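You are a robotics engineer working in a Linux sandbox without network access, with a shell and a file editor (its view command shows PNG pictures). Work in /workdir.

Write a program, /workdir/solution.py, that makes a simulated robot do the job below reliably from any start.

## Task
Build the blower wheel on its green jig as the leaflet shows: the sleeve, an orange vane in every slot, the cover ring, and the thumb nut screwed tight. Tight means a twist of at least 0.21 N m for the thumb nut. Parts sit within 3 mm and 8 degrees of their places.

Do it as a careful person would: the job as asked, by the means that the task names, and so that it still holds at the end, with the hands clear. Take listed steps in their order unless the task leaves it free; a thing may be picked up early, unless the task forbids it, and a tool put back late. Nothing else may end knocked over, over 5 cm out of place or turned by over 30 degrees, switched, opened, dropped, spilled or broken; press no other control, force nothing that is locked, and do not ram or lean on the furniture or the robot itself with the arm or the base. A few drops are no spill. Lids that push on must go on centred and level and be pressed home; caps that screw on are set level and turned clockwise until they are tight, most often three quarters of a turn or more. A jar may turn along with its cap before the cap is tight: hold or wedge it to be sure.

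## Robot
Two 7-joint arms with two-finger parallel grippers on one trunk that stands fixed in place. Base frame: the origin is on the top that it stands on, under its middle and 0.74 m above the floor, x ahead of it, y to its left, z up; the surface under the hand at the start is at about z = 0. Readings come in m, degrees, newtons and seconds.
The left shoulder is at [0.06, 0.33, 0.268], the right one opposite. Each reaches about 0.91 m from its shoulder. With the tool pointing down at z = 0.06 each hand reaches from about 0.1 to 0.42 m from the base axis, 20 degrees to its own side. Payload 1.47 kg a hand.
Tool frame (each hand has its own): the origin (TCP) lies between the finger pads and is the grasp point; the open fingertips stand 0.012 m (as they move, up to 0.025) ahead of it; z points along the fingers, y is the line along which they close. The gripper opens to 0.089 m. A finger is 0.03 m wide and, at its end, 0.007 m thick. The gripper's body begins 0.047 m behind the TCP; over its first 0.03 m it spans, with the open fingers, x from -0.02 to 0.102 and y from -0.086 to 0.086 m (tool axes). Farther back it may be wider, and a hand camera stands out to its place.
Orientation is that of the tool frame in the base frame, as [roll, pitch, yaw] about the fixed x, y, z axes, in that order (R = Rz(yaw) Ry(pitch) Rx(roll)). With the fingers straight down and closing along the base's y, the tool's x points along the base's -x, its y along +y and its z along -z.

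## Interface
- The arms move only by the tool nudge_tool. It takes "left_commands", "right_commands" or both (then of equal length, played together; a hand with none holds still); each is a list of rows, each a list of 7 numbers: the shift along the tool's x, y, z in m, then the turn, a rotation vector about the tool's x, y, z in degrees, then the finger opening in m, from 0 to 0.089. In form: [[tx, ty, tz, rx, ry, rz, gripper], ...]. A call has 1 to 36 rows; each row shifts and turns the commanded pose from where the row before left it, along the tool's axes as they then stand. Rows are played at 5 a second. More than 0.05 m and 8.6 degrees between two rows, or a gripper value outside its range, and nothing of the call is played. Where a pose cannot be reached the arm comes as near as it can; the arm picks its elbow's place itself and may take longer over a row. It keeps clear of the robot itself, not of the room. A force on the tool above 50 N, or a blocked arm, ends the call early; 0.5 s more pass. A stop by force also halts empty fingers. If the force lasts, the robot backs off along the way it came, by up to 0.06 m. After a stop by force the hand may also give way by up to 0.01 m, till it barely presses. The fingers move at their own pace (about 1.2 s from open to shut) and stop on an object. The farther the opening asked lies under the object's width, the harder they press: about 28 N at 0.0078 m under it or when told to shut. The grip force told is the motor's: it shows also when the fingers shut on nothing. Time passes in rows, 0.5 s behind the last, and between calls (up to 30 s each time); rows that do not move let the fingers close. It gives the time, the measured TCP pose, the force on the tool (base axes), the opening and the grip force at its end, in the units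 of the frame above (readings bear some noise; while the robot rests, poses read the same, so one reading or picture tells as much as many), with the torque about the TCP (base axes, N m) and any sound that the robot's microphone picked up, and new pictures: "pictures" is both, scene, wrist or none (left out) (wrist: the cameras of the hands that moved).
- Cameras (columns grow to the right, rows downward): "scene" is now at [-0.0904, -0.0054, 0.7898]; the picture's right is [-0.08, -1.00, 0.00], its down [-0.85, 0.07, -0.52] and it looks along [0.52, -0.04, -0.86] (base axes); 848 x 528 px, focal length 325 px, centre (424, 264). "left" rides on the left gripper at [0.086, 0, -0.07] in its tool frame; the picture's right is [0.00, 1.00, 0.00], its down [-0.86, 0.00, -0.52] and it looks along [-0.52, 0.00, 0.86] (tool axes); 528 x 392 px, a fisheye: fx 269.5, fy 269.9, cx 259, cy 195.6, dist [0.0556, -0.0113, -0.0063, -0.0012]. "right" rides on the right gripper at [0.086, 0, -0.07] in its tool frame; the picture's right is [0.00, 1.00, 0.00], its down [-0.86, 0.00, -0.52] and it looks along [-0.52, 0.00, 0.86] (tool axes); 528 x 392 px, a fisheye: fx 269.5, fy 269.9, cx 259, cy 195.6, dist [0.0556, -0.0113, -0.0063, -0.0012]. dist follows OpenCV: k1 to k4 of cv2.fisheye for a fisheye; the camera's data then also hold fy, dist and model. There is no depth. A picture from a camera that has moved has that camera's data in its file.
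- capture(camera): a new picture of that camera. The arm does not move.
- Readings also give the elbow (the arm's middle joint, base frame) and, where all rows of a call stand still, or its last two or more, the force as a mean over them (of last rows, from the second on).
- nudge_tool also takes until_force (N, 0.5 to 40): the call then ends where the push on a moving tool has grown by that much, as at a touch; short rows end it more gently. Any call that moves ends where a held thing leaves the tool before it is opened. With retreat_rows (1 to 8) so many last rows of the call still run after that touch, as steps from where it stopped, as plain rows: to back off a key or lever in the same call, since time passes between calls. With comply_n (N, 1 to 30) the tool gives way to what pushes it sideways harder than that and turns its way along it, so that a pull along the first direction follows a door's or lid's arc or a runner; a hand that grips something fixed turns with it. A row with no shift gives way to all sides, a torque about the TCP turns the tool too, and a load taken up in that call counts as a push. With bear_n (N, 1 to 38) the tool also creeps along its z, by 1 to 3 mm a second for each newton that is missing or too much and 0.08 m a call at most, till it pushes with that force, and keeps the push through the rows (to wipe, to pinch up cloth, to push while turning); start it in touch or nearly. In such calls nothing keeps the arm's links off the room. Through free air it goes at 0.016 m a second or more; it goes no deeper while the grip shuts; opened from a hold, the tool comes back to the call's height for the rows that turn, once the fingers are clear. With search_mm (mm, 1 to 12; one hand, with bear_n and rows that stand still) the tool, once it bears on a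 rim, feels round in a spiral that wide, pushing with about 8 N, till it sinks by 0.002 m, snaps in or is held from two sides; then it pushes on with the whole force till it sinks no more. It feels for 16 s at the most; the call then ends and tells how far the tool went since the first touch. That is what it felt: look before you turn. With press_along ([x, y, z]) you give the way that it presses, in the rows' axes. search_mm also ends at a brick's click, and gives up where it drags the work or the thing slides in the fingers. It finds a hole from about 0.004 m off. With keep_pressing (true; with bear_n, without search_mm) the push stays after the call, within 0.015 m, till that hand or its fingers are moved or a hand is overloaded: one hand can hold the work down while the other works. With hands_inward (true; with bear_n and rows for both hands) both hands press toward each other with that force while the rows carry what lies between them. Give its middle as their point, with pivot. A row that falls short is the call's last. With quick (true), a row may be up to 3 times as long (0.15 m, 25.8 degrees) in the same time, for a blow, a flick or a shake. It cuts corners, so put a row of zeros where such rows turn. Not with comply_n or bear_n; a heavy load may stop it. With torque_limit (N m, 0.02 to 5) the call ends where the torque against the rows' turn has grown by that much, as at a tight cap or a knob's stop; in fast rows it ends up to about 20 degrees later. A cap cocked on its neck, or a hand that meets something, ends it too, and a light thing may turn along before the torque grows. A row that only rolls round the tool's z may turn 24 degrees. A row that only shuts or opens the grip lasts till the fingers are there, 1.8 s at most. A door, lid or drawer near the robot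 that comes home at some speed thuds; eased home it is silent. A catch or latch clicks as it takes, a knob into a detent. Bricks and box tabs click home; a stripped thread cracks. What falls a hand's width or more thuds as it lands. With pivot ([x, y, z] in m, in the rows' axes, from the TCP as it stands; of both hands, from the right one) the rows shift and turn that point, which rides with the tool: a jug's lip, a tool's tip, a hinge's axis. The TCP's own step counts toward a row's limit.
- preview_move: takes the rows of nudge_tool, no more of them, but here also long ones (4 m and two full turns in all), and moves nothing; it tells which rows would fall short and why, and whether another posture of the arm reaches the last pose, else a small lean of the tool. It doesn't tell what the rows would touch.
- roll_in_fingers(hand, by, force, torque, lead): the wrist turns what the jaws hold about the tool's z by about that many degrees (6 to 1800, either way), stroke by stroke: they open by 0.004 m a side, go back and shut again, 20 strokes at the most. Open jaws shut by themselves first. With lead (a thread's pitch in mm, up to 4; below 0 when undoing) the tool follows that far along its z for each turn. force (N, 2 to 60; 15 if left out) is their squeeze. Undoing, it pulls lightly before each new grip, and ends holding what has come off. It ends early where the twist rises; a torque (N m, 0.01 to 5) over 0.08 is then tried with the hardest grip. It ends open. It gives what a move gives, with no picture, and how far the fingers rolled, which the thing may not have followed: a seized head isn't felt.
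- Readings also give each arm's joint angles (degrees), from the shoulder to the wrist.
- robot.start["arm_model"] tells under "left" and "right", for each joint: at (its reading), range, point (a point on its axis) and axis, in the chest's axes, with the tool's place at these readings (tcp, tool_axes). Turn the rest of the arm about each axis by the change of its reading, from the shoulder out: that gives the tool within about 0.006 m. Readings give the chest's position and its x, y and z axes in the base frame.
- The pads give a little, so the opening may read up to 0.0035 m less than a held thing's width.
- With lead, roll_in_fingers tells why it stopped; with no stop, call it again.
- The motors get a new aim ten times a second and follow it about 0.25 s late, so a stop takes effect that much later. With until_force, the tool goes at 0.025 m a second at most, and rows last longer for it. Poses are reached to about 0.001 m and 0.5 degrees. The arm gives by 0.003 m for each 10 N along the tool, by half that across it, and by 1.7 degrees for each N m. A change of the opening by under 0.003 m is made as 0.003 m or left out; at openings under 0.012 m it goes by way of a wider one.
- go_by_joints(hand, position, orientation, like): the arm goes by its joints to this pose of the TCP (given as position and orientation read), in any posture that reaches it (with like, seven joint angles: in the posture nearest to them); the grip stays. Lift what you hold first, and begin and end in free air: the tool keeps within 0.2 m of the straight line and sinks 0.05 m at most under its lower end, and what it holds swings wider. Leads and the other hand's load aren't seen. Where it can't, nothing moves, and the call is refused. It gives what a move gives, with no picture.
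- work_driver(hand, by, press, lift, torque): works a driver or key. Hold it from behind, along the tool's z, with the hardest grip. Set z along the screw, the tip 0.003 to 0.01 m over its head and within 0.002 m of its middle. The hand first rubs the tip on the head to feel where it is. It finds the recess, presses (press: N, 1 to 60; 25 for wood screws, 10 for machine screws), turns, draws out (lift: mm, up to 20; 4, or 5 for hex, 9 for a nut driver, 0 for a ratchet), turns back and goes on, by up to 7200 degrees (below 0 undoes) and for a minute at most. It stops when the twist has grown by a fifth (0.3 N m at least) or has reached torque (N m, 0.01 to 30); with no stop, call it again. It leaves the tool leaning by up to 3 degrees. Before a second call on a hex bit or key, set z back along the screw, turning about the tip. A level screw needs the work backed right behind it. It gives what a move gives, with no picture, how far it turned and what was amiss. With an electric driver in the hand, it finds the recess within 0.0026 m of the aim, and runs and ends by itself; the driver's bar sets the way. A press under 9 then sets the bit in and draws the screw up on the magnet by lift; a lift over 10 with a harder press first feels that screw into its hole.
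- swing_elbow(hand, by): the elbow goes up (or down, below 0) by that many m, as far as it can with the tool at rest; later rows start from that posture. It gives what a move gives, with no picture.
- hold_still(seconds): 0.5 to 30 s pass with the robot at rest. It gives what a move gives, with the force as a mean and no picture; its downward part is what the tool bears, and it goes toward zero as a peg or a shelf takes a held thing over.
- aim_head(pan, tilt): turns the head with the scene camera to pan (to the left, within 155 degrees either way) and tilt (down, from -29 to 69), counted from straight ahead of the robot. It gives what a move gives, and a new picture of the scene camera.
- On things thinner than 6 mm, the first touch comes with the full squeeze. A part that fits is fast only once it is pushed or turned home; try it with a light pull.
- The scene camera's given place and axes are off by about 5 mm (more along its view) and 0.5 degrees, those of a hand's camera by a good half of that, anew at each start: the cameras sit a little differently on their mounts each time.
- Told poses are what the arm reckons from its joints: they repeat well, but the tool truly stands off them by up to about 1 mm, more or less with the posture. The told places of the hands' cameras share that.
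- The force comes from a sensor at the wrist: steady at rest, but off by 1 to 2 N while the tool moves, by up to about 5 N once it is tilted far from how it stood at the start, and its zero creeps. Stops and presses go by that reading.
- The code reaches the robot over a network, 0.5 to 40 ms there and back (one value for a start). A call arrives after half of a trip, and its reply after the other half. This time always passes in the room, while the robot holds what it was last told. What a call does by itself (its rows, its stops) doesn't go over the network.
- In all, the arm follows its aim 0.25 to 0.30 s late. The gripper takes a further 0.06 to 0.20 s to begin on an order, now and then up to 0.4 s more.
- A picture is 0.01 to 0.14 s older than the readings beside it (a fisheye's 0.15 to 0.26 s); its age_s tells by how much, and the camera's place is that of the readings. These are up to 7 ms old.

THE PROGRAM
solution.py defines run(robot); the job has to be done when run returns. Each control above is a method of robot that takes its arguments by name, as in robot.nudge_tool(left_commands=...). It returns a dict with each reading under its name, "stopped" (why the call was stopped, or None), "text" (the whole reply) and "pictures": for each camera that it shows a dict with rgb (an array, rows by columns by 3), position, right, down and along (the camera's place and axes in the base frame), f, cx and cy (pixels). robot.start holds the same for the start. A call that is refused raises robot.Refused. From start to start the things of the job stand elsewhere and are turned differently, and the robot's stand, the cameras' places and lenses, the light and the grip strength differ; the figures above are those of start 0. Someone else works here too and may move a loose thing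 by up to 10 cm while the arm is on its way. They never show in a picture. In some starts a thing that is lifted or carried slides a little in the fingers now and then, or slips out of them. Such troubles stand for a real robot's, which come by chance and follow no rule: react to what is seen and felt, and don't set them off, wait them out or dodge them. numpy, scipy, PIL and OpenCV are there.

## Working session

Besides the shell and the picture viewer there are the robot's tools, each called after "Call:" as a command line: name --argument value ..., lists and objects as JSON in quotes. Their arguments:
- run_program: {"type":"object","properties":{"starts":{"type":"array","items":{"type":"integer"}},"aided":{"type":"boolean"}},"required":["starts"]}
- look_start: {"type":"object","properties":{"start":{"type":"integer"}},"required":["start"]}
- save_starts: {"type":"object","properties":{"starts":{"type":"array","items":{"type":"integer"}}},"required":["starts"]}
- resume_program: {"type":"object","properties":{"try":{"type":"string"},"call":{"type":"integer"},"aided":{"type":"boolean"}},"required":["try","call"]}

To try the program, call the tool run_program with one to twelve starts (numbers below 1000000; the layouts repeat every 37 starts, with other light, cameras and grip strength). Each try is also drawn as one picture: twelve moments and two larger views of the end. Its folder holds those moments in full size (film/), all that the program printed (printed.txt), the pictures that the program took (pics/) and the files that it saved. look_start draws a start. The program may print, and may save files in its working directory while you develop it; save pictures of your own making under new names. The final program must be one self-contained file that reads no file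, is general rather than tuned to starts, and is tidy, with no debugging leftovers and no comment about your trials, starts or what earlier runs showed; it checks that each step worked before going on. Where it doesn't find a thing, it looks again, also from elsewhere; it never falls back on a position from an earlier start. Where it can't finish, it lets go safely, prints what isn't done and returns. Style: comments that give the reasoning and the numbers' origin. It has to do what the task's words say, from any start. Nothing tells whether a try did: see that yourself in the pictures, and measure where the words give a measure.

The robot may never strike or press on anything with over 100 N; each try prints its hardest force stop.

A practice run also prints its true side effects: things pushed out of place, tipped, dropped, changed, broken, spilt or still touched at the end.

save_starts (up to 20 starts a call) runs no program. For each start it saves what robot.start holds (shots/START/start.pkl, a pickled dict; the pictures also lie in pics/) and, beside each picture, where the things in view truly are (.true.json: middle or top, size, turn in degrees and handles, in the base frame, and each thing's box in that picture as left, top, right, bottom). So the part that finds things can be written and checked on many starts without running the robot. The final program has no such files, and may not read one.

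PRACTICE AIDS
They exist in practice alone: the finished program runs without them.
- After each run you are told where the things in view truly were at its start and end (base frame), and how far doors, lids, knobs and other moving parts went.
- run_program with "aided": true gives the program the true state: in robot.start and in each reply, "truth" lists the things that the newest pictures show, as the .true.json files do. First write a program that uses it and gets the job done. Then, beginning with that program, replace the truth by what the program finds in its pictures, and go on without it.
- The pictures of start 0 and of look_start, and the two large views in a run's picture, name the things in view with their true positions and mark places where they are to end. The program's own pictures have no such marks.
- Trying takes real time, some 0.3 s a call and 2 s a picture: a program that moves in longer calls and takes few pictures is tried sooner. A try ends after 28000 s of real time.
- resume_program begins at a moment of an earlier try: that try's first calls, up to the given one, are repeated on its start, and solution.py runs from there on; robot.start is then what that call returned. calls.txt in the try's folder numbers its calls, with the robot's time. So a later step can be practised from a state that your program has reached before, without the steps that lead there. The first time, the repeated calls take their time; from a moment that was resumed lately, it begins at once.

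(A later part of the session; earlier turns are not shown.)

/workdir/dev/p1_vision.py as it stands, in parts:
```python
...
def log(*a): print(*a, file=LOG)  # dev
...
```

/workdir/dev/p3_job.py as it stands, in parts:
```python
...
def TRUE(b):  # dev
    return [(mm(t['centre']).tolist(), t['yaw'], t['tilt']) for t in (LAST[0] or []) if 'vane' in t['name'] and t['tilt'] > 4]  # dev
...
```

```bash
        return (self.fixtures(skip) + [(self.disc, 0.085, DISC_TOP), (self.disc, DISC_RADIUS, self.wheel_top), (self.disc, 0.015, 0.1)]
                + [(foot, VANE_WIDTH / 2, RACK_FLOOR + VANE_HEIGHT) for foot in self.racked]
                + [(foot, 0.024, RACK_TOP) for foot in rack_feet(self.rack)])

    def vanes(self):
        return ([standing(foot, self.rack[2]) for foot in self.racked]
                + [standing(*slot_pose(self.disc, self.turn, k)) for k in self.filled])

    def relief(self, place, views):
        boxes = [standing(at_height(self.rack, 0), self.rack[2], (*RACK_PLATE, RACK_FLOOR))]
        boxes += [standing(foot, self.rack[2], (*POCKET, RACK_TOP - RACK_FLOOR)) for foot in rack_feet(self.rack)]
        boxes += [standing(*slot_pose(self.disc, self.turn, k), (*POCKET, POCKET_TOP - DISC_TOP)) for k in range(SLOTS)]
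        cover = [(self.disc, RING_OUTER, RING.seat + RING_PLATE)] * (RING in self.mounted)
        return Relief(place, self.fixtures() + cover, boxes + self.vanes(), views)

    def clearance(self, pose, opening, skip=None):
        points = pose.place + hand_outline(opening) @ pose.axes.T
        gaps = [np.maximum(np.linalg.norm(points[:, :2] - middle[:2], axis=1) - radius, points[:, 2] - height).min()
                for middle, radius, height in self.posts(skip)]
        return min(*gaps, leaflet_gap(points, self.leaflet).min())

    def roomy(self, pose):
        """The nearest upright pose where the hand can turn all round, clear of leaflet and shoulder."""
        place = at_height(pose.place, max(pose.place[2], TRAVEL))
        if self.leaflet:
            foot, direction = self.leaflet
            sweep = 0.12 - (place[2] + 0.047) * LEAFLET_RUN / LEAFLET_HEIGHT
            if place[2] < 0.23:
                place = place - heading(direction) * max((place - foot) @ heading(direction) + sweep + 0.02, 0)
        reach = apart(place, SHOULDER)
        place = at_height(SHOULDER + (place - SHOULDER) * max(0.22 / reach, 1), place[2])
        return Pose(place, pose.yaw)

    def way(self, start, goal, stride=1):
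        """Poses that lead up, over and down to the goal."""
        up, over = lifted(start), lifted(goal)
        stops = [up, over]
        if apart(start.place, goal.place) > 0.06 or abs(start.yaw - goal.yaw) > 20:
            stops = [up, self.roomy(up), self.roomy(over), over]
        return [up] + [pose for a, b in zip(stops, stops[1:]) for pose in arc(a, b, stride)] + [goal]

    def travel(self, goal, opening=None, rest=0):
        if opening is not None and self.hand.place[2] < 0.11:
            self.hand.go(lifted(self.hand.pose))  # the fingers spread only once they are clear
        self.hand.go(*self.way(self.hand.pose, goal), opening=opening, rest=rest)

    def can_visit(self, *goals):
        stops = [self.hand.pose, *goals]
        return self.hand.reaches([pose for a, b in zip(stops, stops[1:]) for pose in self.way(a, b, stride=4)])

    def move_left(self, *goals, opening=None):
        stops = [self.left.pose, *goals]
        self.left.go(*(pose for a, b in zip(stops, stops[1:]) for pose in arc(a, b, shoulder=self.left.shoulder)), opening=opening)

    # ---- finding out where things are

    def survey(self):
        """Three overlapping views of the bench, from above the leaflet's top edge."""
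        views = []
        for y in sorted((-0.40, -0.19, 0.03), reverse=bool(self.hand.place[1] > -0.19)):
            self.travel(Pose(np.array([0.35, y, 0.25]), 0.0), WIDE, rest=3)
            views.append(self.look('survey'))
        return views

    def look_round(self, place):
        """Three close views of this place from different sides."""
        views = []
        for side in sorted((-115, 0, 115), reverse=bool(self.hand.pose.winding < 0)):
            pose = self.roomy(Pose(at_height(place, 0), 0.0))
            self.travel(replace(pose, yaw=bearing(pose.place - SHOULDER) + side), WIDE, rest=3)
            views.append(self.look('round'))
        return views

    def set_up(self):
        # The left hand starts over the bench: up above the leaflet, then off to its own side.
        self.left.go(self.left.pose.moved([-0.03, 0, 0]).at(0.34))
        self.move_left(Pose(np.array([0.34, 0.1, 0.34]), -90.0), LEFT_REST)
        scene = View(self.robot.capture(camera="scene")["pictures"]["scene"])
        start = self.hand.pose.at(0.32)
        self.hand.go(start, *arc(start, Pose(np.array([0.35, -0.40, 0.30]), 0.0)))
        views = self.survey()
        jigs = [jig for jig in map(spot_jig, views + [scene]) if jig is not None]
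        if not jigs:
            raise Trouble("the green jig is not to be seen")
        jig = np.median(jigs, axis=0)
        self.leaflet = fit_leaflet([scene] + views, jig)

        # Views from all round tell the camera's shift; the far ones tell how it is turned.
        near = []
        for yaw in (-70, 10, 90, 170):
            self.travel(Pose(at_height(jig, 0.14) - 0.025 * heading(yaw), yaw), rest=3)
            near.append(self.look('disc'))
        jig = np.median([jig] + [place for place in map(spot_jig, near) if place is not None], axis=0)
        self.disc, self.turn, self.mount, share = fit_disc(near + views, jig, 0.0, self.mount, calibrate=True)
        log('disc', mm(self.disc), self.turn, mm(self.mount[:3]), np.degrees(self.mount[3:]), share)  # dev
        for view in views + near:
            view.set_mount(self.mount)
        self.find_rack(views + near)
        for part in (RING, NUT, SLEEVE):
            self.find_part(part, views + near)

    def find_rack(self, views):
        self.rack = fit_rack(views, lambda p: (leaflet_gap(p, self.leaflet) > 0.01) & (np.linalg.norm(p - self.disc, axis=-1) > 0.09))
        self.count_rack(views)
        log('rack', mm(self.rack[:2]), self.rack[2], len(self.racked))  # dev

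    def count_rack(self, views):
        self.racked = [foot for foot in rack_feet(self.rack) if any(vane_shows(view, foot, self.rack[2]) > 0.8 for view in views)]

    def find_part(self, part, views):
        """Note the place that most views agree on, less those where something else is known to be."""
        others = [(place, 0.058 if other is RING else 0.02) for other, place in self.loose.items() if part is SLEEVE]
        others += [(self.disc, 0.09), (SHOULDER, 0.068)] + [(foot, 0.02) for foot in rack_feet(self.rack)]
        found = []
        for view in views:
            for score, place in spot_part(view, part):
                if all(apart(place, middle) > radius for middle, radius in others) and leaflet_gap(at_height(place, 0), self.leaflet) > 0.005:
                    place, bore, outline = measure_top(view, part, place)
                    found.append((score + bore * outline, place))
        votes = [(sum(s for s, other in found if apart(place, other) < 0.008), score, place) for score, place in found]
        log(part.name, [(round(v, 2), round(s, 2), *mm(p)[:2].round()) for v, s, p in votes])  # dev
        if votes and max(vote[0] for vote in votes) > 0.6:
            self.loose[part] = max(votes, key=lambda vote: vote[:2])[2]

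    def locate(self, part):
        """Where the part was last seen; failing that, look about here and then over the whole bench."""
        if part not in self.loose:
            self.travel(self.roomy(self.hand.pose), WIDE, rest=3)
            self.find_part(part, [self.look('about')])
        for _ in range(2):
            if part not in self.loose:
                self.find_part(part, self.survey())
        if part not in self.loose:
            raise Trouble(f"the {part.name} is not to be found")
        return self.loose[part]

    def sight(self, view, part, near, within):
        """The middle of the part's top if it is still near there; otherwise its place is forgotten."""
        top, bore, outline = measure_top(view, part, near, within)
        log('   sight', part.name, mm(near), mm(top - near), round(bore, 2), round(outline, 2))  # dev
        if bore > 0.4 and bore + outline > 0.75:
            self.loose[part] = top
            return top
        del self.loose[part]
        return None

    # ---- sleeve, ring and nut

    def plan_pick(self, part, least=0.002):
        """A pose for taking the part, upright if it can be, and a finger opening that leaves the least room; or None."""
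        top, options = self.locate(part), []
        for lean, yaw, play in product((0, 8, 14, 20, 26, 32), range(0, 360, 15), (0.02, 0.012)):
            pose = Pose(top, unwound(top, yaw), lean)
            # A leaning fingertip's lower corner must not come nearer to the table.
            pose = pose.moved(-(part.hold - 0.015 * np.sin(np.radians(lean))) * UP - TIP * pose.axes[:, 2])
            room = self.clearance(pose, 2 * part.radius + play, part)
            if pose.in_reach and room > least:
                cost = lean / 10 + abs(pose.winding) / 300 - 100 * min(room, 0.02) - 60 * play
                options.append((cost, pose, 2 * part.radius + play))
        for _, pose, opening in sorted(options, key=lambda option: option[0])[:80]:
            if self.can_visit(pose, self.roomy(pose)):
                return pose, opening
        return None

    def pick(self, part):
        """Take the part from the table; returns the middle of its top in the tool frame and a spoke's angle to the hand."""
        hand = self.hand
        for _ in range(6):
            plan = self.plan_pick(part)
            if plan is None:
                raise Trouble(f"the {part.name} lies out of reach")
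            top, (grasp, opening) = self.loose[part], plan
            self.travel(grasp.moved(0.06 * UP), opening, rest=3)
            view = self.look('hover')
            seen = self.sight(view, part, top, 0.012)
            if seen is None:
                continue
            spoke = spoke_angle(view, at_height(seen, RING_PLATE)) if part is RING else 0.0
            grasp = grasp.moved(seen - top)
            hand.go(grasp.moved(0.05 * UP))
            if hand.lower(grasp, step=0.004) > 0.001:
                continue
            hand.follow([], rest=3)
            if self.sight(self.look('down'), part, seen, 0.004) is None:
                continue
            hand.grip(0.0)
            if abs(hand.opening - 2 * part.radius) > 0.004:
                hand.grip(opening)
                continue
            del self.loose[part]
            self.taken_at = grasp
            held = (seen - hand.felt_place) @ hand.felt_axes
            hand.go(grasp.moved(0.01 * UP), step=0.004)
            DROP['armed'] = DROP['plan'].get(part.name, 0) > 0; DROP['plan'][part.name] = DROP['plan'].get(part.name, 0) - 1  # dev
            return held, spoke - grasp.yaw
        raise Trouble(f"the {part.name} could not be gripped")

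    def sink(self, seat, force, slack, search):
        """Lower what is held to its seat, feeling round for the hole if it is caught; returns the way left."""
        hand = self.hand
        left = hand.lower(seat.moved(-0.005 * UP), force, step=0.001) - 0.005
        log('   left', mm(left))  # dev
        if left > slack:
            hand.follow([], rest=2, bear_n=6, search_mm=search, press_along=[float(v) for v in -UP @ hand.axes])
            left = hand.felt_place[2] - seat.place[2]
            log('   searched', mm((hand.felt_place - seat.place) @ seat.axes))  # dev
        return left

    def release(self, play):
        self.hand.grip(self.hand.opening + play)
        self.taken_at = None

    def put_down(self, pose):
        """Lower what is held till it touches, at about this pose, and leave it there."""
        self.travel(pose.moved(0.02 * UP))
        self.hand.lower(pose.moved(-0.015 * UP), 3, step=0.001)
        self.release(0.012)
        self.hand.go(lifted(self.hand.pose))

    def bare_spot(self):
        """The place beside the jig that is farthest from everything else, the shoulder above all."""
        def room(spot):
            return min(leaflet_gap(spot, self.leaflet) - 0.03, apart(spot, SHOULDER) - 0.2,
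                       *(apart(spot, middle) - radius for middle, radius, _ in self.posts()))

        return max((at_height(self.disc, 0) + r * heading(a) for r in (0.13, 0.15, 0.17) for a in range(0, 360, 10)), key=room)

    def stand_aside(self, part, held):
        """Stand the held part on the bare table; held is the middle of its top in the tool frame."""
        top = at_height(self.bare_spot(), part.height)
        poses = [Pose(top, unwound(top, yaw), self.hand.pose.lean) for yaw in range(0, 360, 15)]
        poses = [pose.moved(-pose.axes @ held) for pose in poses if abs(pose.winding) < 140]
        self.put_down(max(poses, key=lambda pose: min(self.clearance(pose, 0.045), 0.03) - 1e-5 * abs(pose.winding)))
        self.loose[part] = top

    def free_nut(self):
        """A nut between the shoulder and the jig can be hemmed in once the vanes stand: move it first."""
        self.wheel_top = RING.seat + RING_PLATE
        hemmed_in = self.plan_pick(NUT, least=0.006) is None
        self.wheel_top = POCKET_TOP
        if hemmed_in:
            log('NOTE nut hemmed in')  # dev
            self.stand_aside(NUT, self.pick(NUT)[0])

    def mount_part(self, part):
        """Put the part on the spindle."""
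        hand = self.hand
        held, spoke = self.pick(part)
        outward = bearing(self.disc - SHOULDER)
        # The leaflet shows one of the ring's spokes pointing ahead.
        yaw = outward + (wrap(-spoke - outward, 120) if part is RING else 0)
        pose = Pose(self.disc, yaw, hand.pose.lean)
        pose = Pose(at_height(self.disc, SPINDLE_TOP + part.height) - pose.axes @ (held * [1, 0, 1]), yaw, pose.lean)
        seat = pose.moved((part.seat - SPINDLE_TOP) * UP)
        for _ in range(3):
            self.travel(pose.moved(0.004 * UP), rest=3)
            view = self.look('over')
            expected = hand.felt_place + hand.felt_axes @ held
            top, *fit = measure_top(view, part, expected)
            log('   shift', part.name, mm((top - expected) @ hand.felt_axes), fit, hand.opening)  # dev
            # The nut stops on its thread, some 7.5 mm short of its seat.
            slack = 0.010 if part is NUT else 0.003
            left = self.sink(seat, 4, slack, 3)
            if left < slack + 0.002:
                self.release(0.012)
                self.mounted.append(part)
                return
        raise Trouble(f"the {part.name} does not go down the spindle")

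    def feel_top(self):
        """Height of what is topmost on the spindle, felt with the shut fingertips."""
        pose = Pose(at_height(self.disc, SPINDLE_TOP + TIP), bearing(self.disc - SHOULDER))
        self.hand.go(self.hand.pose.at(0.145))
        self.hand.go(*arc(self.hand.pose, pose.at(0.145)), opening=0.0, rest=4)
        top = SPINDLE_TOP - 0.004 + self.hand.lower(pose.moved(-0.004 * UP), 3, step=0.001)
        self.hand.go(pose.at(0.145))
        log('NOTE top', mm(top))  # dev
        return top

    def tighten(self):
        hand = self.hand
        tight = False
        for _ in range(8):
            top = self.feel_top()
            if tight:
                return
            grasp = hand.pose.at(top - 0.009 + TIP)
            hand.grip(2 * NUT.radius + 0.016)
            hand.lower(grasp)
            reply = self.robot.roll_in_fingers(hand="right", by=1800, force=25, torque=0.32, lead=1.25)
            hand.settle(reply)
            hand.asked = hand.opening
            log('NOTE rolled', reply['stopped'], reply.get('fingers rolled'))  # dev
            tight = "torque asked for" in (reply["stopped"] or "")
        raise Trouble("the thumb nut does not come tight")

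    # ---- things that have fallen

    def plan_pinches(self, boxes, relief, overhang):
        """Ways to take a fallen thing, best first: (ready, box, closing axis, pose, opening).

        A ready one takes it level and by one end, with its middle so far beside the fingers' on the
        side away from the camera that the left hand can take it over.
        """
        options = []
        backs = np.arange(0.0, 0.025, 0.0005)
        for box, axis, side, lean in product(boxes, range(3), (1, -1), (0, -15, 15, 30)):
            y = side * box.axes[:, axis]
            if abs(y[2]) > 0.65:
                continue
            x = np.cross(UP, y) / np.hypot(y[0], y[1])
            # A slope of a few degrees is within the picture's error, and the pads take it up.
            y = y if abs(y[2]) > 0.1 else np.cross(x, UP)
            axes = Rotation.from_rotvec(-np.radians(lean) * y).as_matrix() @ np.column_stack([x, y, np.cross(x, y)])
            base = posed(box.middle, axes, bearing(box.middle - SHOULDER))
            for spare, play in ((4, 0.012), (2, 0.007)):
                opening = 2 * box.half[axis] + play
                points = np.r_[hand_outline(opening, 0.003), hand_outline(2 * box.half[axis], 0.005)] @ axes.T
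                for offset in overhang + np.arange(-10, 3) * 0.004:
                    deepest = base.moved(offset * axes[:, 0] - (TIP - 0.008) * axes[:, 2])
                    clear = relief.sunk(deepest.place + points - backs[:, None, None] * axes[:, 2], spare) < 0.0003
                    pose = deepest.moved(-backs[clear.argmax()] * axes[:, 2])
                    contact = pad_contact(box, axis, pose)
                    if clear.any() and contact > 8e-6 and pose.in_reach and leaflet_gap(pose.place + points, self.leaflet).min() > 0.005:
                        ready = abs(box.axes[2, 1]) > 0.995 and axis == 0 and lean == 0 and abs(offset - overhang) < 0.001
                        cost = (abs(lean) / 30 + abs(y[2]) + abs(pose.winding) / 600 + 10 * abs(offset)
                                - min(contact / 50e-6, 1) - spare / 4 - 3 * ready)
                        options.append((cost, ready, box, axis, pose, opening))
        return [option[1:] for option in sorted(options, key=lambda option: option[0])]

    def pinch(self, boxes, views, overhang):
        """Take a fallen thing; returns whether it is ready for the left hand and its box in the tool frame, or None."""
        hand = self.hand
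        relief = self.relief(boxes[0].middle, views)
        # The picture tells its height less well than what it rests on does.
        rise = np.clip(relief.sunk(np.r_[boxes[0].face(1, 1), boxes[0].face(1, -1)]), -0.0015, 0.0015)
        boxes = [replace(box, middle=box.middle + rise * UP) for box in boxes]
        barred = []
        t0 = time.time()  # dev
        for ready, box, axis, pose, opening in self.plan_pinches(boxes, relief, overhang)[:150]:
            inward = pose.axes[:, 2]
            hover = pose.moved(-0.025 * inward)
            if len(barred) > 3:
                break
            if any(abs(pose.axes[:, 1] @ other.axes[:, 1]) > 0.9 and apart(pose.place, other.place) < 0.007 for other in barred):
                continue
            if not self.can_visit(hover, self.roomy(hover)):
                continue
            self.travel(hover, opening, rest=2)
            # Going 1 mm too far makes up for the picture's error, where nothing stops the fingers.
            if hand.follow([pose.moved(0.0015 * inward)], step=0.001, until_force=3):
                hand.go(hand.pose.moved(-0.0004 * inward))
            contact = pad_contact(box, axis, hand.pose.moved(0.0005 * inward))
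            log('NOTE pinch', 'ready' * ready, 'ax', axis, 'lean %.0f roll %.0f' % (pose.lean, pose.roll), 'op', mm(opening), 'short', mm((pose.place - hand.place) @ inward), 'area %.0f/%.0f' % (contact * 1e6, 1e6 * pad_contact(box, axis, pose)), 'rise', mm(rise))  # dev
            if contact < 6e-6:
                barred.append(pose)
                hand.go(hover)
                continue
            hand.grip(0.0)
            if abs(hand.opening - 2 * box.half[axis]) > 0.003:
                hand.grip(opening)
                hand.go(hover)
                raise Dropped("the fingers did not get hold of it")
            self.taken_at = hand.pose
            held = replace(box, middle=(box.middle - hand.felt_place) @ hand.felt_axes * [1, 0, 1], axes=hand.felt_axes.T @ box.axes)
            hand.go(hand.pose.moved(0.015 * UP), step=0.004)
            return ready, held
        log('NOTE no pinch')  # dev
        return None

    def lay_flat(self, held):
        """Lay what is held on the bare table, crosswise to the arm so that either end can be taken; returns the place."""
        spot, pose = self.bare_spot(), self.hand.pose
        yaw = pose.yaw + bearing(spot - SHOULDER) + 90 - bearing(pose.axes @ held.axes[:, 2])
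        poses = [replace(pose, place=spot, yaw=unwound(spot, yaw + turn)) for turn in (0, 180, 45, 135, 225, 315)]
        low = abs(pose.axes @ held.axes)[2] @ held.half
        poses = [p.moved(low * UP - p.axes @ held.middle) for p in poses]
        poses = [p.at(max(p.place[2], -(hand_outline(self.hand.opening) @ p.axes[2]).min())) for p in poses]
        self.put_down(max(poses, key=lambda p: min(self.clearance(p, self.hand.opening + 0.012), 0.01) + p.in_reach))
        return spot

    def pass_to_left(self, held, turn):
        """The left hand takes the free end from the side and turns it; returns the thing's middle after that.

        The right hand stays upright, as a plate that is pinched by its edges holds only so.
        """
        hand, left = self.hand, self.left
        show = Pose(np.array([min(0.305, self.leaflet[0][0] - 0.1), -0.06, 0.235]), 180.0)
        self.travel(show, rest=2)
        middle = hand.felt_place + hand.felt_axes @ held.middle
        # The two hands' fingers pass each other at 4 mm, and the left tips go 10 mm past the middle.
        vise = Pose(np.array([hand.felt_place[0] + 0.034, middle[1] + TIP - 0.010, middle[2]]), 0.0, 0.0, -90.0)
        self.move_left(LEFT_ENTRY, vise.moved([0, 0.05, 0]), opening=2 * held.half[1] + 0.014)
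        if left.follow([vise], step=0.004, until_force=4):
            raise Trouble("the left hand cannot get round the fallen thing")
        left.grip(0.0)
        log('NOTE vise', left.opening, left.force)  # dev
        if left.opening < held.half[1]:
            raise Dropped("the left fingers shut on nothing")
        carried = (middle - left.felt_place) @ left.felt_axes * [1, 0, 1]
        self.release(0.016)
        hand.go(hand.pose.moved(0.06 * UP))
        self.move_left(replace(vise, lean=turn))
        left.follow([], rest=2)
        return left.felt_place + left.felt_axes @ carried

    def withdraw_left(self):
        """The left hand lets go and goes back to its side."""
        left = self.left
        if apart(left.place, LEFT_REST.place) > 0.02:
            left.grip(min(left.opening + 0.014, WIDE))
            left.go(left.pose.moved(0.06 * left.axes[:, 2] * -1))
            self.move_left(replace(left.pose, lean=0.0), LEFT_ENTRY, LEFT_REST)

    def turn_up(self, spots, measure, overhang, turn):
        """Find a fallen thing at one of these spots and have the left hand turn it; returns its middle there, or None."""
        for _ in range(8):
            if not spots:
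                break
            views = self.look_round(spots[0])
            boxes = measure(views, spots.pop(0))
            taken = boxes and self.pinch(boxes, views, overhang)
            if boxes and not taken:
                break
            if taken:
                ready, held = taken
                if ready:
                    return self.pass_to_left(held, turn)
                spots = [self.lay_flat(held)]
        return None

    def raise_vane(self):
        """Get a fallen vane upright in the left hand; returns the middle of its foot there, or None."""
        def measure(views, near):
            box = fit_stray_vane(views, self.vanes(), near)
            log('TRUE', TRUE(self))  # dev
            return [box] if box else []

        views = self.survey()
        spots = spot_stray_vane(views, self.vanes(), lambda p: leaflet_gap(p, self.leaflet) > 0.005)
        spots.sort(key=lambda spot: apart(spot, self.lost_at))
        log('NOTE spots', [mm(s[:2]).round().tolist() for s in spots])  # dev
        middle = self.turn_up(spots, measure, 0.016, 90.0)
        return None if middle is None else middle - VANE_HEIGHT / 2 * UP

    # ---- vanes

    def plan_vane(self, k, feet, yaws):
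        """Which of the vanes to take for slot k, with the poses for taking it and for setting it."""
        middle, direction = slot_pose(self.disc, self.turn, k)
        options = []
        for (index, foot), lean, a, b in product(enumerate(feet), (0, 8, 14, 20, 26), yaws, (direction, direction + 180)):
            poses = [Pose(p, unwound(p, yaw), lean) for p, yaw in ((foot, a), (middle, b))]
            poses = [p.moved((VANE_HEIGHT - VANE_HOLD) * UP - TIP * p.axes[:, 2]) for p in poses]
            if all(p.in_reach for p in poses):
                cost = lean / 10 + sum(abs(p.winding) for p in poses) / 200 + 8 * apart(foot, SHOULDER)
                options.append((cost, index, *poses))
        for _, index, grasp, seat in sorted(options, key=lambda option: option[0])[:40]:
            if self.can_visit(grasp, seat):
                return index, grasp, seat
        raise Trouble("no vane can be brought to its slot")

    def take_vane(self, k):
        """Take a vane for slot k; returns the middle of its foot in the tool frame and the pose for setting it."""
        hand = self.hand
        # A fallen vane comes first, as it may be in the way; one that is hemmed in waits till the rack is empty.
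        missing = len(self.racked) + len(self.filled) < SLOTS
        foot = self.raise_vane() if missing and (self.lost_at is not None or not self.racked) else None
        if foot is not None:
            _, grasp, seat = self.plan_vane(k, [foot], [-90.0])
        elif self.racked:
            index, grasp, seat = self.plan_vane(k, self.racked, [self.rack[2], self.rack[2] + 180])
            foot = self.racked.pop(index)
        else:
            raise Trouble("a fallen vane cannot be found or reached")
        self.travel(grasp.moved(0.025 * UP), 0.024)
        hand.lower(grasp, step=0.004)
        hand.grip(0.0)
        if hand.opening < VANE_THICK / 2:
            raise Dropped("the fingers shut on nothing")
        self.taken_at = grasp
        held = (foot - hand.felt_place) @ hand.felt_axes * [1, 0, 1]
        if foot[2] < 0.1: DROP['armed'] = DROP['plan'].get('vane', 0) > 0 and not missing and DROP['rng'].random() < 0.8; DROP['plan']['vane'] = DROP['plan'].get('vane', 0) - DROP['armed']  # dev
        self.withdraw_left()
        hand.go(grasp.moved(0.012 * UP), step=0.004)
        return held, seat

    def set_vane(self, k):
        hand = self.hand
        held, seat = self.take_vane(k)
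        corner = held + VANE_WIDTH / 2 * heading(seat.yaw) @ seat.axes
        slid = 0.0
        for search in (1, 2, 3, 3):
            # From this height the slot's near half shows in front of the vane.
            self.travel(seat.moved((0.028 + slid) * UP), rest=3)
            view = self.look('vover')
            shift = vane_corner(view, hand.felt_place + hand.felt_axes @ corner, hand.felt_axes)
            if shift is None:
                raise Dropped("the vane is not in the fingers")
            # The corner's height is seen only to within 2.5 mm, so less than that is not a slide.
            slid = shift[1] if shift[1] > 0.0025 else 0.0
            centre, turn, _, share = fit_disc([view], self.disc, self.turn, self.mount, [k])
            middle, direction = slot_pose(centre, turn, k)
            aim = Pose(middle, seat.yaw + wrap(direction - seat.yaw, 180), seat.lean)
            aim = aim.moved(slid * UP - aim.axes @ (held + [0, shift[0], 0]))
            log('   corner', shift, mm(held), 'slot', mm((aim.place - seat.place) @ aim.axes), 'turn', round(turn, 2), mm(centre - self.disc), round(share, 2), len(slot_marks(view, centre, turn, [k])))  # dev
            hand.go(aim.moved((0.014 if slid else 0.010) * UP), step=0.005)
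            log('   VANE', k, 'lean', seat.lean)  # dev
            left = self.sink(aim, 10, 0.002, search)
            hand.follow([], rest=2)
            sunk = vane_corner(self.look('vseat'), hand.felt_place + hand.felt_axes @ corner, hand.felt_axes)
            log('   sunk', sunk, mm((hand.felt_place - aim.place) @ aim.axes))  # dev
            # In the slot its foot is hidden; beside the pocket it would go just as deep, but show.
            if left < 0.004 and sunk is not None and sunk[1] - shift[1] < -0.003:
                self.release(0.0105)
                self.filled.append(k)
                self.wheel_top = RING.seat + RING_PLATE
                self.lost_at = None
                hand.go(hand.pose.moved(0.03 * UP), step=0.01)
                return
            hand.go(hand.pose.moved(0.012 * UP), step=0.004)
        raise Trouble("a vane does not go into its slot")

    def take_stock(self):
        self.taken_at, self.lost_at = None, self.hand.place
        self.withdraw_left()
        self.count_rack(self.look_round(self.rack))
        log('NOTE racked', len(self.racked), 'filled', len(self.filled))  # dev

    def repeat(self, step, *args):
        for _ in range(5):
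            try:
                return step(*args)
            except Dropped as trouble:
                log('NOTE', trouble)  # dev
                self.take_stock()
        raise Trouble("dropped again and again")


def TRUE(b):  # dev
    return [(mm(t['centre']).tolist(), t['yaw'], t['tilt']) for t in (LAST[0] or []) if 'vane' in t['name'] and t['tilt'] > 4]  # dev
def run(robot):
    robot = Counted(robot)  # dev
    DROP['rng'] = np.random.default_rng(int(robot.start['pictures']['scene']['rgb'].sum())); DROP['plan'] = dict(PLAN)  # dev
    builder = Builder(robot)
    try:
        builder.set_up()
        builder.repeat(builder.mount_part, SLEEVE)
        builder.repeat(builder.free_nut)
        for k in range(SLOTS):
            builder.repeat(builder.set_vane, (k - 3) % SLOTS)
        builder.look_round(builder.disc)
        builder.repeat(builder.mount_part, RING)
        builder.repeat(builder.mount_part, NUT)
        builder.tighten()
    except Trouble as trouble:
        print(trouble); log('TROUBLE', trouble)
        if builder.taken_at: builder.put_down(builder.taken_at)
        builder.survey()
    builder.hand.follow([builder.hand.pose.at(0.2)])
    builder.look('end')
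PLAN = {}  # dev
E
python3 - <<'E'
p='/workdir/dev/p1_vision.py'; s=open(p).read()
s=s.replace("CALLS = [0]  # dev","CALLS = [0]; LAST = [None]  # dev").replace("    log(f'  {CALLS[0]} look', tag)  # dev","    log(f'  {CALLS[0]} look', tag); LAST[0] = reply.get('truth')  # dev")
s=s.replace("turn=b.turn, truth=","turn=b.turn, rack=b.rack, leaflet=b.leaflet, racked=list(b.racked), filled=list(b.filled), loose={k.name: v for k, v in b.loose.items()}, truth=")
open(p,'w').write(s)
p='/workdir/dev/p3_job.py'; s=open(p).read()
s=s.replace("spots.sort(key=lambda spot: apart(spot, self.lost_at))","spots.sort(key=lambda spot: apart(spot, self.rack if self.lost_at is None else self.lost_at))")
open(p,'w').write(s)
E
cat > dev/build.sh <<'E'
#!/bin/bash
# build.sh [final | "python dict of practice drops"]
cd /workdir
cat dev/p1_vision.py dev/p2_motion.py dev/p3_job.py > solution.py
if [ "$1" = final ]; then sed -i -E "/# dev$/d; s/\.look\('[a-z]*'\)/.look()/g; s/def look\(self, tag=''\)/def look(self)/" solution.py
elif [ -n "$1" ]; then echo "PLAN = $1" >> solution.py; fi
python3 -m py_compile solution.py && (python3 -m pyflakes solution.py 2>/dev/null; wc -l solution.py)
E
./dev/build.sh "{'vane':12}"
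cat > /tmp/t1.py <<'E'
import sys; sys.path.insert(0,'/workdir/dev')
from dl import *
log=print
class R: start=pickle.load(open('/workdir/shots/16/start.pkl','rb'))
b=Builder(R)
D=[d for d in recs('017_start16','survey') if d['n']>100][:3]
b.disc,b.turn,b.mount=D[0]['disc'],D[0]['turn'],D[0]['mount']; b.rack=np.array([0.29091,-0.37059,0.]); b.leaflet=(np.array([0.47,-0.17,0]),0.)
V=[View(d['pic'],b.mount) for d in D]; b.count_rack(V); b.filled=[9,10,11,0,1]; print(len(b.racked))
t=time.time(); sp=spot_stray_vane(V,b.vanes(),lambda p: leaflet_gap(p,b.leaflet)>0.005); print(mm(sp),time.time()-t)
for s in sp[:2]:
    box=fit_stray_vane(V,b.vanes(),s); print(time.time()-t)
    if box: good=box
print([(t['centre'],t['yaw'],t['tilt']) for t in D[0]['truth'] if t['tilt']>3])
rel=b.relief(good.middle,V); print(time.time()-t)
P=b.plan_pinches([good],rel,0.016); print(time.time()-t,len(P))
for r,bx,ax,pose,op in P[:4]: print(r,ax,mm(pose.place),pose.yaw,pose.lean,pose.roll,op,pad_contact(bx,ax,pose))
print([(round(p.lean),round(p.yaw)) for r,bx,ax,p,op in P if abs(p.lean)>5][:3])
E
python3 /tmp/t1.py
```

```text
1393 solution.py
6
[[ 304. -449.   15.]
 [ 145. -482.   15.]] 0.04695940017700195
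0.7617776393890381
0.7959396839141846
[([0.3, -0.459, 0.004], -4.0, 98)]
1.042940616607666
3.2501771450042725 70
False 0 [ 300.62 -463.85   25.17] -95.09409114021715 0.0 -2.842170943040401e-14 0.038 5.700000000000001e-05
False 0 [ 300.62 -463.85   25.17] 84.90590885978283 0.0 0.0 0.038 5.700000000000001e-05
False 0 [ 300.27 -467.83   25.17] -95.09409114021715 0.0 -2.842170943040401e-14 0.038 4.714285714285715e-05
False 0 [ 300.27 -467.83   25.17] 84.90590885978283 0.0 0.0 0.038 4.714285714285715e-05
[(15, -95), (-15, 85), (-15, -95)]
```

Call:
run_program --starts '[22,23,24,25]' --aided true

```text
start 22: the program crashed; ended at 149 s after 63 calls; force stops 0; side effects: none; picture: runs/023_start22/film.png
truly, at the start (base frame, m): orange vane middle [0.234, -0.313, 0.027], turned 0.0 degrees; orange vane middle [0.234, -0.351, 0.027], turned 0.0 degrees; orange vane middle [0.234, -0.389, 0.027], turned 0.0 degrees; orange vane middle [0.234, -0.427, 0.027], turned 0.0 degrees; orange vane middle [0.29, -0.313, 0.027], turned 0.0 degrees; orange vane middle [0.29, -0.351, 0.027], turned 0.0 degrees; orange vane middle [0.29, -0.389, 0.027], turned 0.0 degrees; orange vane middle [0.29, -0.427, 0.027], turned 0.0 degrees; orange vane middle [0.346, -0.313, 0.027], turned 0.0 degrees; orange vane middle [0.346, -0.351, 0.027], turned 0.0 degrees; orange vane middle [0.346, -0.389, 0.027], turned 0.0 degrees; orange vane middle [0.346, -0.427, 0.027], turned 0.0 degrees; spacer sleeve middle [0.435, 0.002, 0.021], turned 162.0 degrees; cover ring middle [0.249, 0.038, 0.009], turned -177.0 degrees; thumb nut middle [0.434, -0.425, 0.007], turned 133.0 degrees; leaflet middle [0.569, -0.175, 0.133], turned -90.0 degrees
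truly, at the end (base frame, m): orange vane middle [0.234, -0.313, 0.027], turned 0.0 degrees; orange vane middle [0.234, -0.351, 0.027], turned 0.0 degrees; orange vane middle [0.381, -0.358, 0.008], turned -92.0 degrees; orange vane middle [0.234, -0.427, 0.027], turned 0.0 degrees; orange vane middle [0.29, -0.313, 0.027], turned 0.0 degrees; orange vane middle [0.29, -0.351, 0.027], turned 0.0 degrees; orange vane middle [0.29, -0.389, 0.027], turned 0.0 degrees; orange vane middle [0.29, -0.427, 0.027], turned 0.0 degrees; orange vane middle [0.346, -0.313, 0.027], turned 0.0 degrees; orange vane middle [0.346, -0.351, 0.027], turned 0.0 degrees; orange vane middle [0.346, -0.389, 0.027], turned 0.0 degrees; orange vane middle [0.346, -0.427, 0.027], turned 0.0 degrees; spacer sleeve middle [0.274, -0.175, 0.046], turned 104.0 degrees; cover ring middle [0.249, 0.038, 0.009], turned -177.0 degrees; thumb nut middle [0.434, -0.425, 0.007], turned 133.0 degrees; wheel disc middle [0.275, -0.175, 0.053], turned -90.0 degrees
Traceback (most recent call last):
  File "solution.py", line 1381, in run
    builder.repeat(builder.set_vane, (k - 3) % SLOTS)
    ~~~~~~~~~~~~~~^^^^^^^^^^^^^^^^^^^^^^^^^^^^^^^^^^^
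  File "solution.py", line 1363, in repeat
    return step(*args)
  File "solution.py", line 1320, in set_vane
    held, seat = self.take_vane(k)
                 ~~~~~~~~~~~~~~^^^
  File "solution.py", line 1298, in take_vane
    foot = self.raise_vane() if missing and (self.lost_at is not None or not self.racked) else None
           ~~~~~~~~~~~~~~~^^
  File "solution.py", line 1273, in raise_vane
    middle = self.turn_up(spots, measure, 0.016, 90.0)
  File "solution.py", line 1252, in turn_up
    taken = boxes and self.pinch(boxes, views, overhang)
                      ~~~~~~~~~~^^^^^^^^^^^^^^^^^^^^^^^^
  File "solution.py", line 1184, in pinch
    log('NOTE pinch', 'ready' * ready, 'ax', axis, 'lean %.0f roll %.0f' % (pose.lean, pose.roll), 'op', mm(opening), 'short', mm((pose.place - hand.place) @ inward), 'area %.0f/%.0f' % (contact * 1e6, 1e6 * pad_contact(box, axis, pose)), 'rise', mm(rise))  # dev
                      ~~~~~~~~^~~~~~~
TypeError: can't multiply sequence by non-int of type 'numpy.bool'

start 23: the program crashed; ended at 447 s after 234 calls; force stops 0; side effects: none; picture: runs/023_start23/film.png
truly, at the start (base frame, m): orange vane middle [0.234, -0.313, 0.027], turned 0.0 degrees; orange vane middle [0.234, -0.351, 0.027], turned 0.0 degrees; orange vane middle [0.234, -0.389, 0.027], turned 0.0 degrees; orange vane middle [0.234, -0.427, 0.027], turned 0.0 degrees; orange vane middle [0.29, -0.313, 0.027], turned 0.0 degrees; orange vane middle [0.29, -0.351, 0.027], turned 0.0 degrees; orange vane middle [0.29, -0.389, 0.027], turned 0.0 degrees; orange vane middle [0.29, -0.427, 0.027], turned 0.0 degrees; orange vane middle [0.346, -0.313, 0.027], turned 0.0 degrees; orange vane middle [0.346, -0.351, 0.027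], turned 0.0 degrees; orange vane middle [0.346, -0.389, 0.027], turned 0.0 degrees; orange vane middle [0.346, -0.427, 0.027], turned 0.0 degrees; spacer sleeve middle [0.385, -0.087, 0.021], turned 27.0 degrees; cover ring middle [0.311, 0.054, 0.009], turned -81.0 degrees; thumb nut middle [0.391, -0.13, 0.007], turned -179.0 degrees; leaflet middle [0.541, -0.068, 0.133], turned -85.0 degrees
truly, at the end (base frame, m): orange vane middle [0.304, -0.124, 0.046], turned 96.0 degrees; orange vane middle [0.275, -0.117, 0.046], turned 125.0 degrees; orange vane middle [0.32, -0.364, 0.013], turned -121.0 degrees; orange vane middle [0.275, -0.232, 0.046], turned -55.0 degrees; orange vane middle [0.304, -0.225, 0.046], turned -25.0 degrees; orange vane middle [0.325, -0.203, 0.046], turned 5.0 degrees; orange vane middle [0.333, -0.175, 0.046], turned 35.0 degrees; orange vane middle [0.325, -0.145, 0.046], turned 66.0 degrees; orange vane middle [0.246, -0.125, 0.046], turned -25.0 degrees; orange vane middle [0.225, -0.146, 0.046], turned 5.0 degrees; orange vane middle [0.217, -0.175, 0.046], turned 35.0 degrees; orange vane middle [0.225, -0.204, 0.046], turned 66.0 degrees; spacer sleeve middle [0.275, -0.175, 0.046], turned -41.0 degrees; cover ring middle [0.311, 0.054, 0.009], turned -81.0 degrees; thumb nut middle [0.391, -0.13, 0.007], turned -179.0 degrees; wheel disc middle [0.275, -0.175, 0.053], turned -90.0 degrees
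Traceback (most recent call last):
  File "solution.py", line 1381, in run
    builder.repeat(builder.set_vane, (k - 3) % SLOTS)
    ~~~~~~~~~~~~~~^^^^^^^^^^^^^^^^^^^^^^^^^^^^^^^^^^^
  File "solution.py", line 1363, in repeat
    return step(*args)
  File "solution.py", line 1320, in set_vane
    held, seat = self.take_vane(k)
                 ~~~~~~~~~~~~~~^^^
  File "solution.py", line 1298, in take_vane
    foot = self.raise_vane() if missing and (self.lost_at is not None or not self.racked) else None
           ~~~~~~~~~~~~~~~^^
  File "solution.py", line 1273, in raise_vane
    middle = self.turn_up(spots, measure, 0.016, 90.0)
  File "solution.py", line 1252, in turn_up
    taken = boxes and self.pinch(boxes, views, overhang)
                      ~~~~~~~~~~^^^^^^^^^^^^^^^^^^^^^^^^
  File "solution.py", line 1184, in pinch
    log('NOTE pinch', 'ready' * ready, 'ax', axis, 'lean %.0f roll %.0f' % (pose.lean, pose.roll), 'op', mm(opening), 'short', mm((pose.place - hand.place) @ inward), 'area %.0f/%.0f' % (contact * 1e6, 1e6 * pad_contact(box, axis, pose)), 'rise', mm(rise))  # dev
                      ~~~~~~~~^~~~~~~
TypeError: can't multiply sequence by non-int of type 'numpy.bool'

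start 24: the program crashed; ended at 543 s after 260 calls; force stops 0; side effects: none; picture: runs/023_start24/film.png
truly, at the start (base frame, m): orange vane middle [0.234, -0.363, 0.027], turned 0.0 degrees; orange vane middle [0.234, -0.401, 0.027], turned 0.0 degrees; orange vane middle [0.234, -0.439, 0.027], turned 0.0 degrees; orange vane middle [0.234, -0.477, 0.027], turned 0.0 degrees; orange vane middle [0.29, -0.363, 0.027], turned 0.0 degrees; orange vane middle [0.29, -0.401, 0.027], turned 0.0 degrees; orange vane middle [0.29, -0.439, 0.027], turned 0.0 degrees; orange vane middle [0.29, -0.477, 0.027], turned 0.0 degrees; orange vane middle [0.346, -0.363, 0.027], turned 0.0 degrees; orange vane middle [0.346, -0.401, 0.027], turned 0.0 degrees; orange vane middle [0.346, -0.439, 0.027], turned 0.0 degrees; orange vane middle [0.346, -0.477, 0.027], turned 0.0 degrees; spacer sleeve middle [0.388, -0.367, 0.021], turned -52.0 degrees; cover ring middle [0.347, -0.009, 0.009], turned -141.0 degrees; thumb nut middle [0.445, -0.387, 0.007], turned 106.0 degrees; leaflet middle [0.577, -0.141, 0.133], turned -92.0 degrees
truly, at the end (base frame, m): orange vane middle [0.304, -0.175, 0.046], turned 95.0 degrees; orange vane middle [0.19, -0.077, 0.001], turned 62.0 degrees; orange vane middle [0.274, -0.283, 0.046], turned -55.0 degrees; orange vane middle [0.333, -0.225, 0.046], turned 35.0 degrees; orange vane middle [0.303, -0.275, 0.046], turned -25.0 degrees; orange vane middle [0.325, -0.254, 0.046], turned 5.0 degrees; orange vane middle [0.325, -0.196, 0.046], turned 65.0 degrees; orange vane middle [0.246, -0.175, 0.046], turned -25.0 degrees; orange vane middle [0.275, -0.167, 0.046], turned 125.0 degrees; orange vane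 middle [0.224, -0.196, 0.046], turned 4.0 degrees; orange vane middle [0.217, -0.225, 0.046], turned 35.0 degrees; orange vane middle [0.224, -0.254, 0.046], turned 65.0 degrees; spacer sleeve middle [0.275, -0.225, 0.046], turned -26.0 degrees; cover ring middle [0.347, -0.009, 0.009], turned -141.0 degrees; thumb nut middle [0.445, -0.387, 0.007], turned 106.0 degrees; wheel disc middle [0.275, -0.225, 0.053], turned -90.0 degrees
Traceback (most recent call last):
  File "solution.py", line 1381, in run
    builder.repeat(builder.set_vane, (k - 3) % SLOTS)
    ~~~~~~~~~~~~~~^^^^^^^^^^^^^^^^^^^^^^^^^^^^^^^^^^^
  File "solution.py", line 1363, in repeat
    return step(*args)
  File "solution.py", line 1320, in set_vane
    held, seat = self.take_vane(k)
                 ~~~~~~~~~~~~~~^^^
  File "solution.py", line 1298, in take_vane
    foot = self.raise_vane() if missing and (self.lost_at is not None or not self.racked) else None
           ~~~~~~~~~~~~~~~^^
  File "solution.py", line 1273, in raise_vane
    middle = self.turn_up(spots, measure, 0.016, 90.0)
  File "solution.py", line 1252, in turn_up
    taken = boxes and self.pinch(boxes, views, overhang)
                      ~~~~~~~~~~^^^^^^^^^^^^^^^^^^^^^^^^
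  File "solution.py", line 1184, in pinch
    log('NOTE pinch', 'ready' * ready, 'ax', axis, 'lean %.0f roll %.0f' % (pose.lean, pose.roll), 'op', mm(opening), 'short', mm((pose.place - hand.place) @ inward), 'area %.0f/%.0f' % (contact * 1e6, 1e6 * pad_contact(box, axis, pose)), 'rise', mm(rise))  # dev
                      ~~~~~~~~^~~~~~~
TypeError: can't multiply sequence by non-int of type 'numpy.bool'

start 25: the program crashed; ended at 189 s after 90 calls; force stops 0; side effects: none; picture: runs/023_start25/film.png
truly, at the start (base frame, m): orange vane middle [0.234, -0.313, 0.027], turned 0.0 degrees; orange vane middle [0.234, -0.351, 0.027], turned 0.0 degrees; orange vane middle [0.234, -0.389, 0.027], turned 0.0 degrees; orange vane middle [0.234, -0.427, 0.027], turned 0.0 degrees; orange vane middle [0.29, -0.313, 0.027], turned 0.0 degrees; orange vane middle [0.29, -0.351, 0.027], turned 0.0 degrees; orange vane middle [0.29, -0.389, 0.027], turned 0.0 degrees; orange vane middle [0.29, -0.427, 0.027], turned 0.0 degrees; orange vane middle [0.346, -0.313, 0.027], turned 0.0 degrees; orange vane middle [0.346, -0.351, 0.027], turned 0.0 degrees; orange vane middle [0.346, -0.389, 0.027], turned 0.0 degrees; orange vane middle [0.346, -0.427, 0.027], turned 0.0 degrees; spacer sleeve middle [0.386, -0.087, 0.021], turned 138.0 degrees; cover ring middle [0.312, 0.073, 0.009], turned -169.0 degrees; thumb nut middle [0.39, -0.476, 0.007], turned -89.0 degrees; leaflet middle [0.547, -0.167, 0.133], turned -92.0 degrees
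truly, at the end (base frame, m): orange vane middle [0.234, -0.313, 0.027], turned 0.0 degrees; orange vane middle [0.234, -0.351, 0.027], turned 0.0 degrees; orange vane middle [0.276, -0.233, 0.046], turned -55.0 degrees; orange vane middle [0.305, -0.224, 0.046], turned -24.0 degrees; orange vane middle [0.373, -0.113, 0.001], turned 15.0 degrees; orange vane middle [0.29, -0.351, 0.027], turned 0.0 degrees; orange vane middle [0.29, -0.389, 0.027], turned 0.0 degrees; orange vane middle [0.29, -0.427, 0.027], turned 0.0 degrees; orange vane middle [0.346, -0.313, 0.027], turned 0.0 degrees; orange vane middle [0.346, -0.351, 0.027], turned 0.0 degrees; orange vane middle [0.346, -0.389, 0.027], turned 0.0 degrees; orange vane middle [0.346, -0.427, 0.027], turned 0.0 degrees; spacer sleeve middle [0.275, -0.176, 0.046], turned 103.0 degrees; cover ring middle [0.312, 0.073, 0.009], turned -169.0 degrees; thumb nut middle [0.39, -0.476, 0.007], turned -89.0 degrees; wheel disc middle [0.275, -0.175, 0.053], turned -89.0 degrees
Traceback (most recent call last):
  File "solution.py", line 1381, in run
    builder.repeat(builder.set_vane, (k - 3) % SLOTS)
    ~~~~~~~~~~~~~~^^^^^^^^^^^^^^^^^^^^^^^^^^^^^^^^^^^
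  File "solution.py", line 1363, in repeat
    return step(*args)
  File "solution.py", line 1320, in set_vane
    held, seat = self.take_vane(k)
                 ~~~~~~~~~~~~~~^^^
  File "solution.py", line 1298, in take_vane
    foot = self.raise_vane() if missing and (self.lost_at is not None or not self.racked) else None
           ~~~~~~~~~~~~~~~^^
  File "solution.py", line 1273, in raise_vane
    middle = self.turn_up(spots, measure, 0.016, 90.0)
  File "solution.py", line 1252, in turn_up
    taken = boxes and self.pinch(boxes, views, overhang)
                      ~~~~~~~~~~^^^^^^^^^^^^^^^^^^^^^^^^
  File "solution.py", line 1184, in pinch
    log('NOTE pinch', 'ready' * ready, 'ax', axis, 'lean %.0f roll %.0f' % (pose.lean, pose.roll), 'op', mm(opening), 'short', mm((pose.place - hand.place) @ inward), 'area %.0f/%.0f' % (contact * 1e6, 1e6 * pad_contact(box, axis, pose)), 'rise', mm(rise))  # dev
                      ~~~~~~~~^~~~~~~
TypeError: can't multiply sequence by non-int of type 'numpy.bool'
```

```bash
cd /workdir; cat > dev/notes.sh <<'E'
#!/bin/bash
for f in $(ls -d /workdir/runs/$1_start* | sort -t t -k3 -n); do echo "== ${f##*_}"; grep -E "^(NOTE|TRUE|TROUBLE|CRASH)" $f/log.txt | sed -E 's/NOTE //; s/ +/ /g; s/\[ /[/g; s/ \]/]/g' | grep -v -E "^(dev$|racked|$2#)" | cut -c1-${3:-170} | tail -${4:-60}; done
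E
chmod +x dev/notes.sh; dev/notes.sh 023
```

```text
== start22
it slipped out of the fingers
spots [[373.0, -356.0]]
fit [380.37 -358.9 9.72] len [0.94 -0.03 -0.34] n [0.34 -0.05 0.94] 0.83 1.0 [105, 133, 100]
TRUE [([381.0, -358.0, 8.0], -92.0, 110)]
== start23
dev drop 2 [276.5 -380.4 165.4]
spots [[316.0, -359.0], [208.0, 187.0], [199.0, 253.0]]
fit [320.9 -362.65 14.75] len [-0.86 0.48 0.17] n [0.05 -0.26 0.96] 0.97 1.0 [110, 116, 69]
TRUE [([320.0, -364.0, 13.0], -121.0, 98)]
no pinch
spots [[316.0, -359.0], [199.0, 136.0], [208.0, 187.0]]
fit [320.55 -362.58 14.55] len [0.87 -0.48 -0.11] n [0.01 -0.2 0.98] 0.91 1.0 [152, 141, 113]
TRUE [([320.0, -364.0, 13.0], -121.0, 98)]
== start24
dev drop 6 [279.8 -332.2 165.1]
spots [[313.0, -377.0]]
fit [309.42 -380.09 9.44] len [0.99 0.1 -0.05] n [0.04 0.05 1.] 0.88 1.0 [86, 129, 110]
TRUE [([309.0, -381.0, 7.0], -84.0, 90)]
no pinch
spots [[304.0, -380.0], [235.0, -350.0]]
fit [309.08 -380.26 10.41] len [0.99 0.11 -0.07] n [0.07 0. 1.] 0.84 1.0 [115, 138, 148]
TRUE [([309.0, -381.0, 7.0], -84.0, 90)]
pinch ax 0 lean 30 roll 0 op 33.0 short 0.8 area 6/8 rise -1.5
pinch ax 2 lean 30 roll 0 op 49.0 short -1.59 area 16/8 rise -1.5
fit [190.08 -77.19 2.26] len [-0.88 0.47 0.] n [-0.06 -0.12 0.99] 0.79 1.0 [123, 136, 123]
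TRUE [([190.0, -77.0, 1.0], 62.0, 90)]
== start25
dev drop 6 [325.4 -204.3 134.6]
spots [[376.0, -116.0]]
fit [372.69 -113.1 1.95] len [-0.25 0.97 -0.01] n [-0.16 -0.03 0.99] 0.77 0.99 [125, 121, 101]
TRUE [([373.0, -113.0, 1.0], 15.0, 90)]
```

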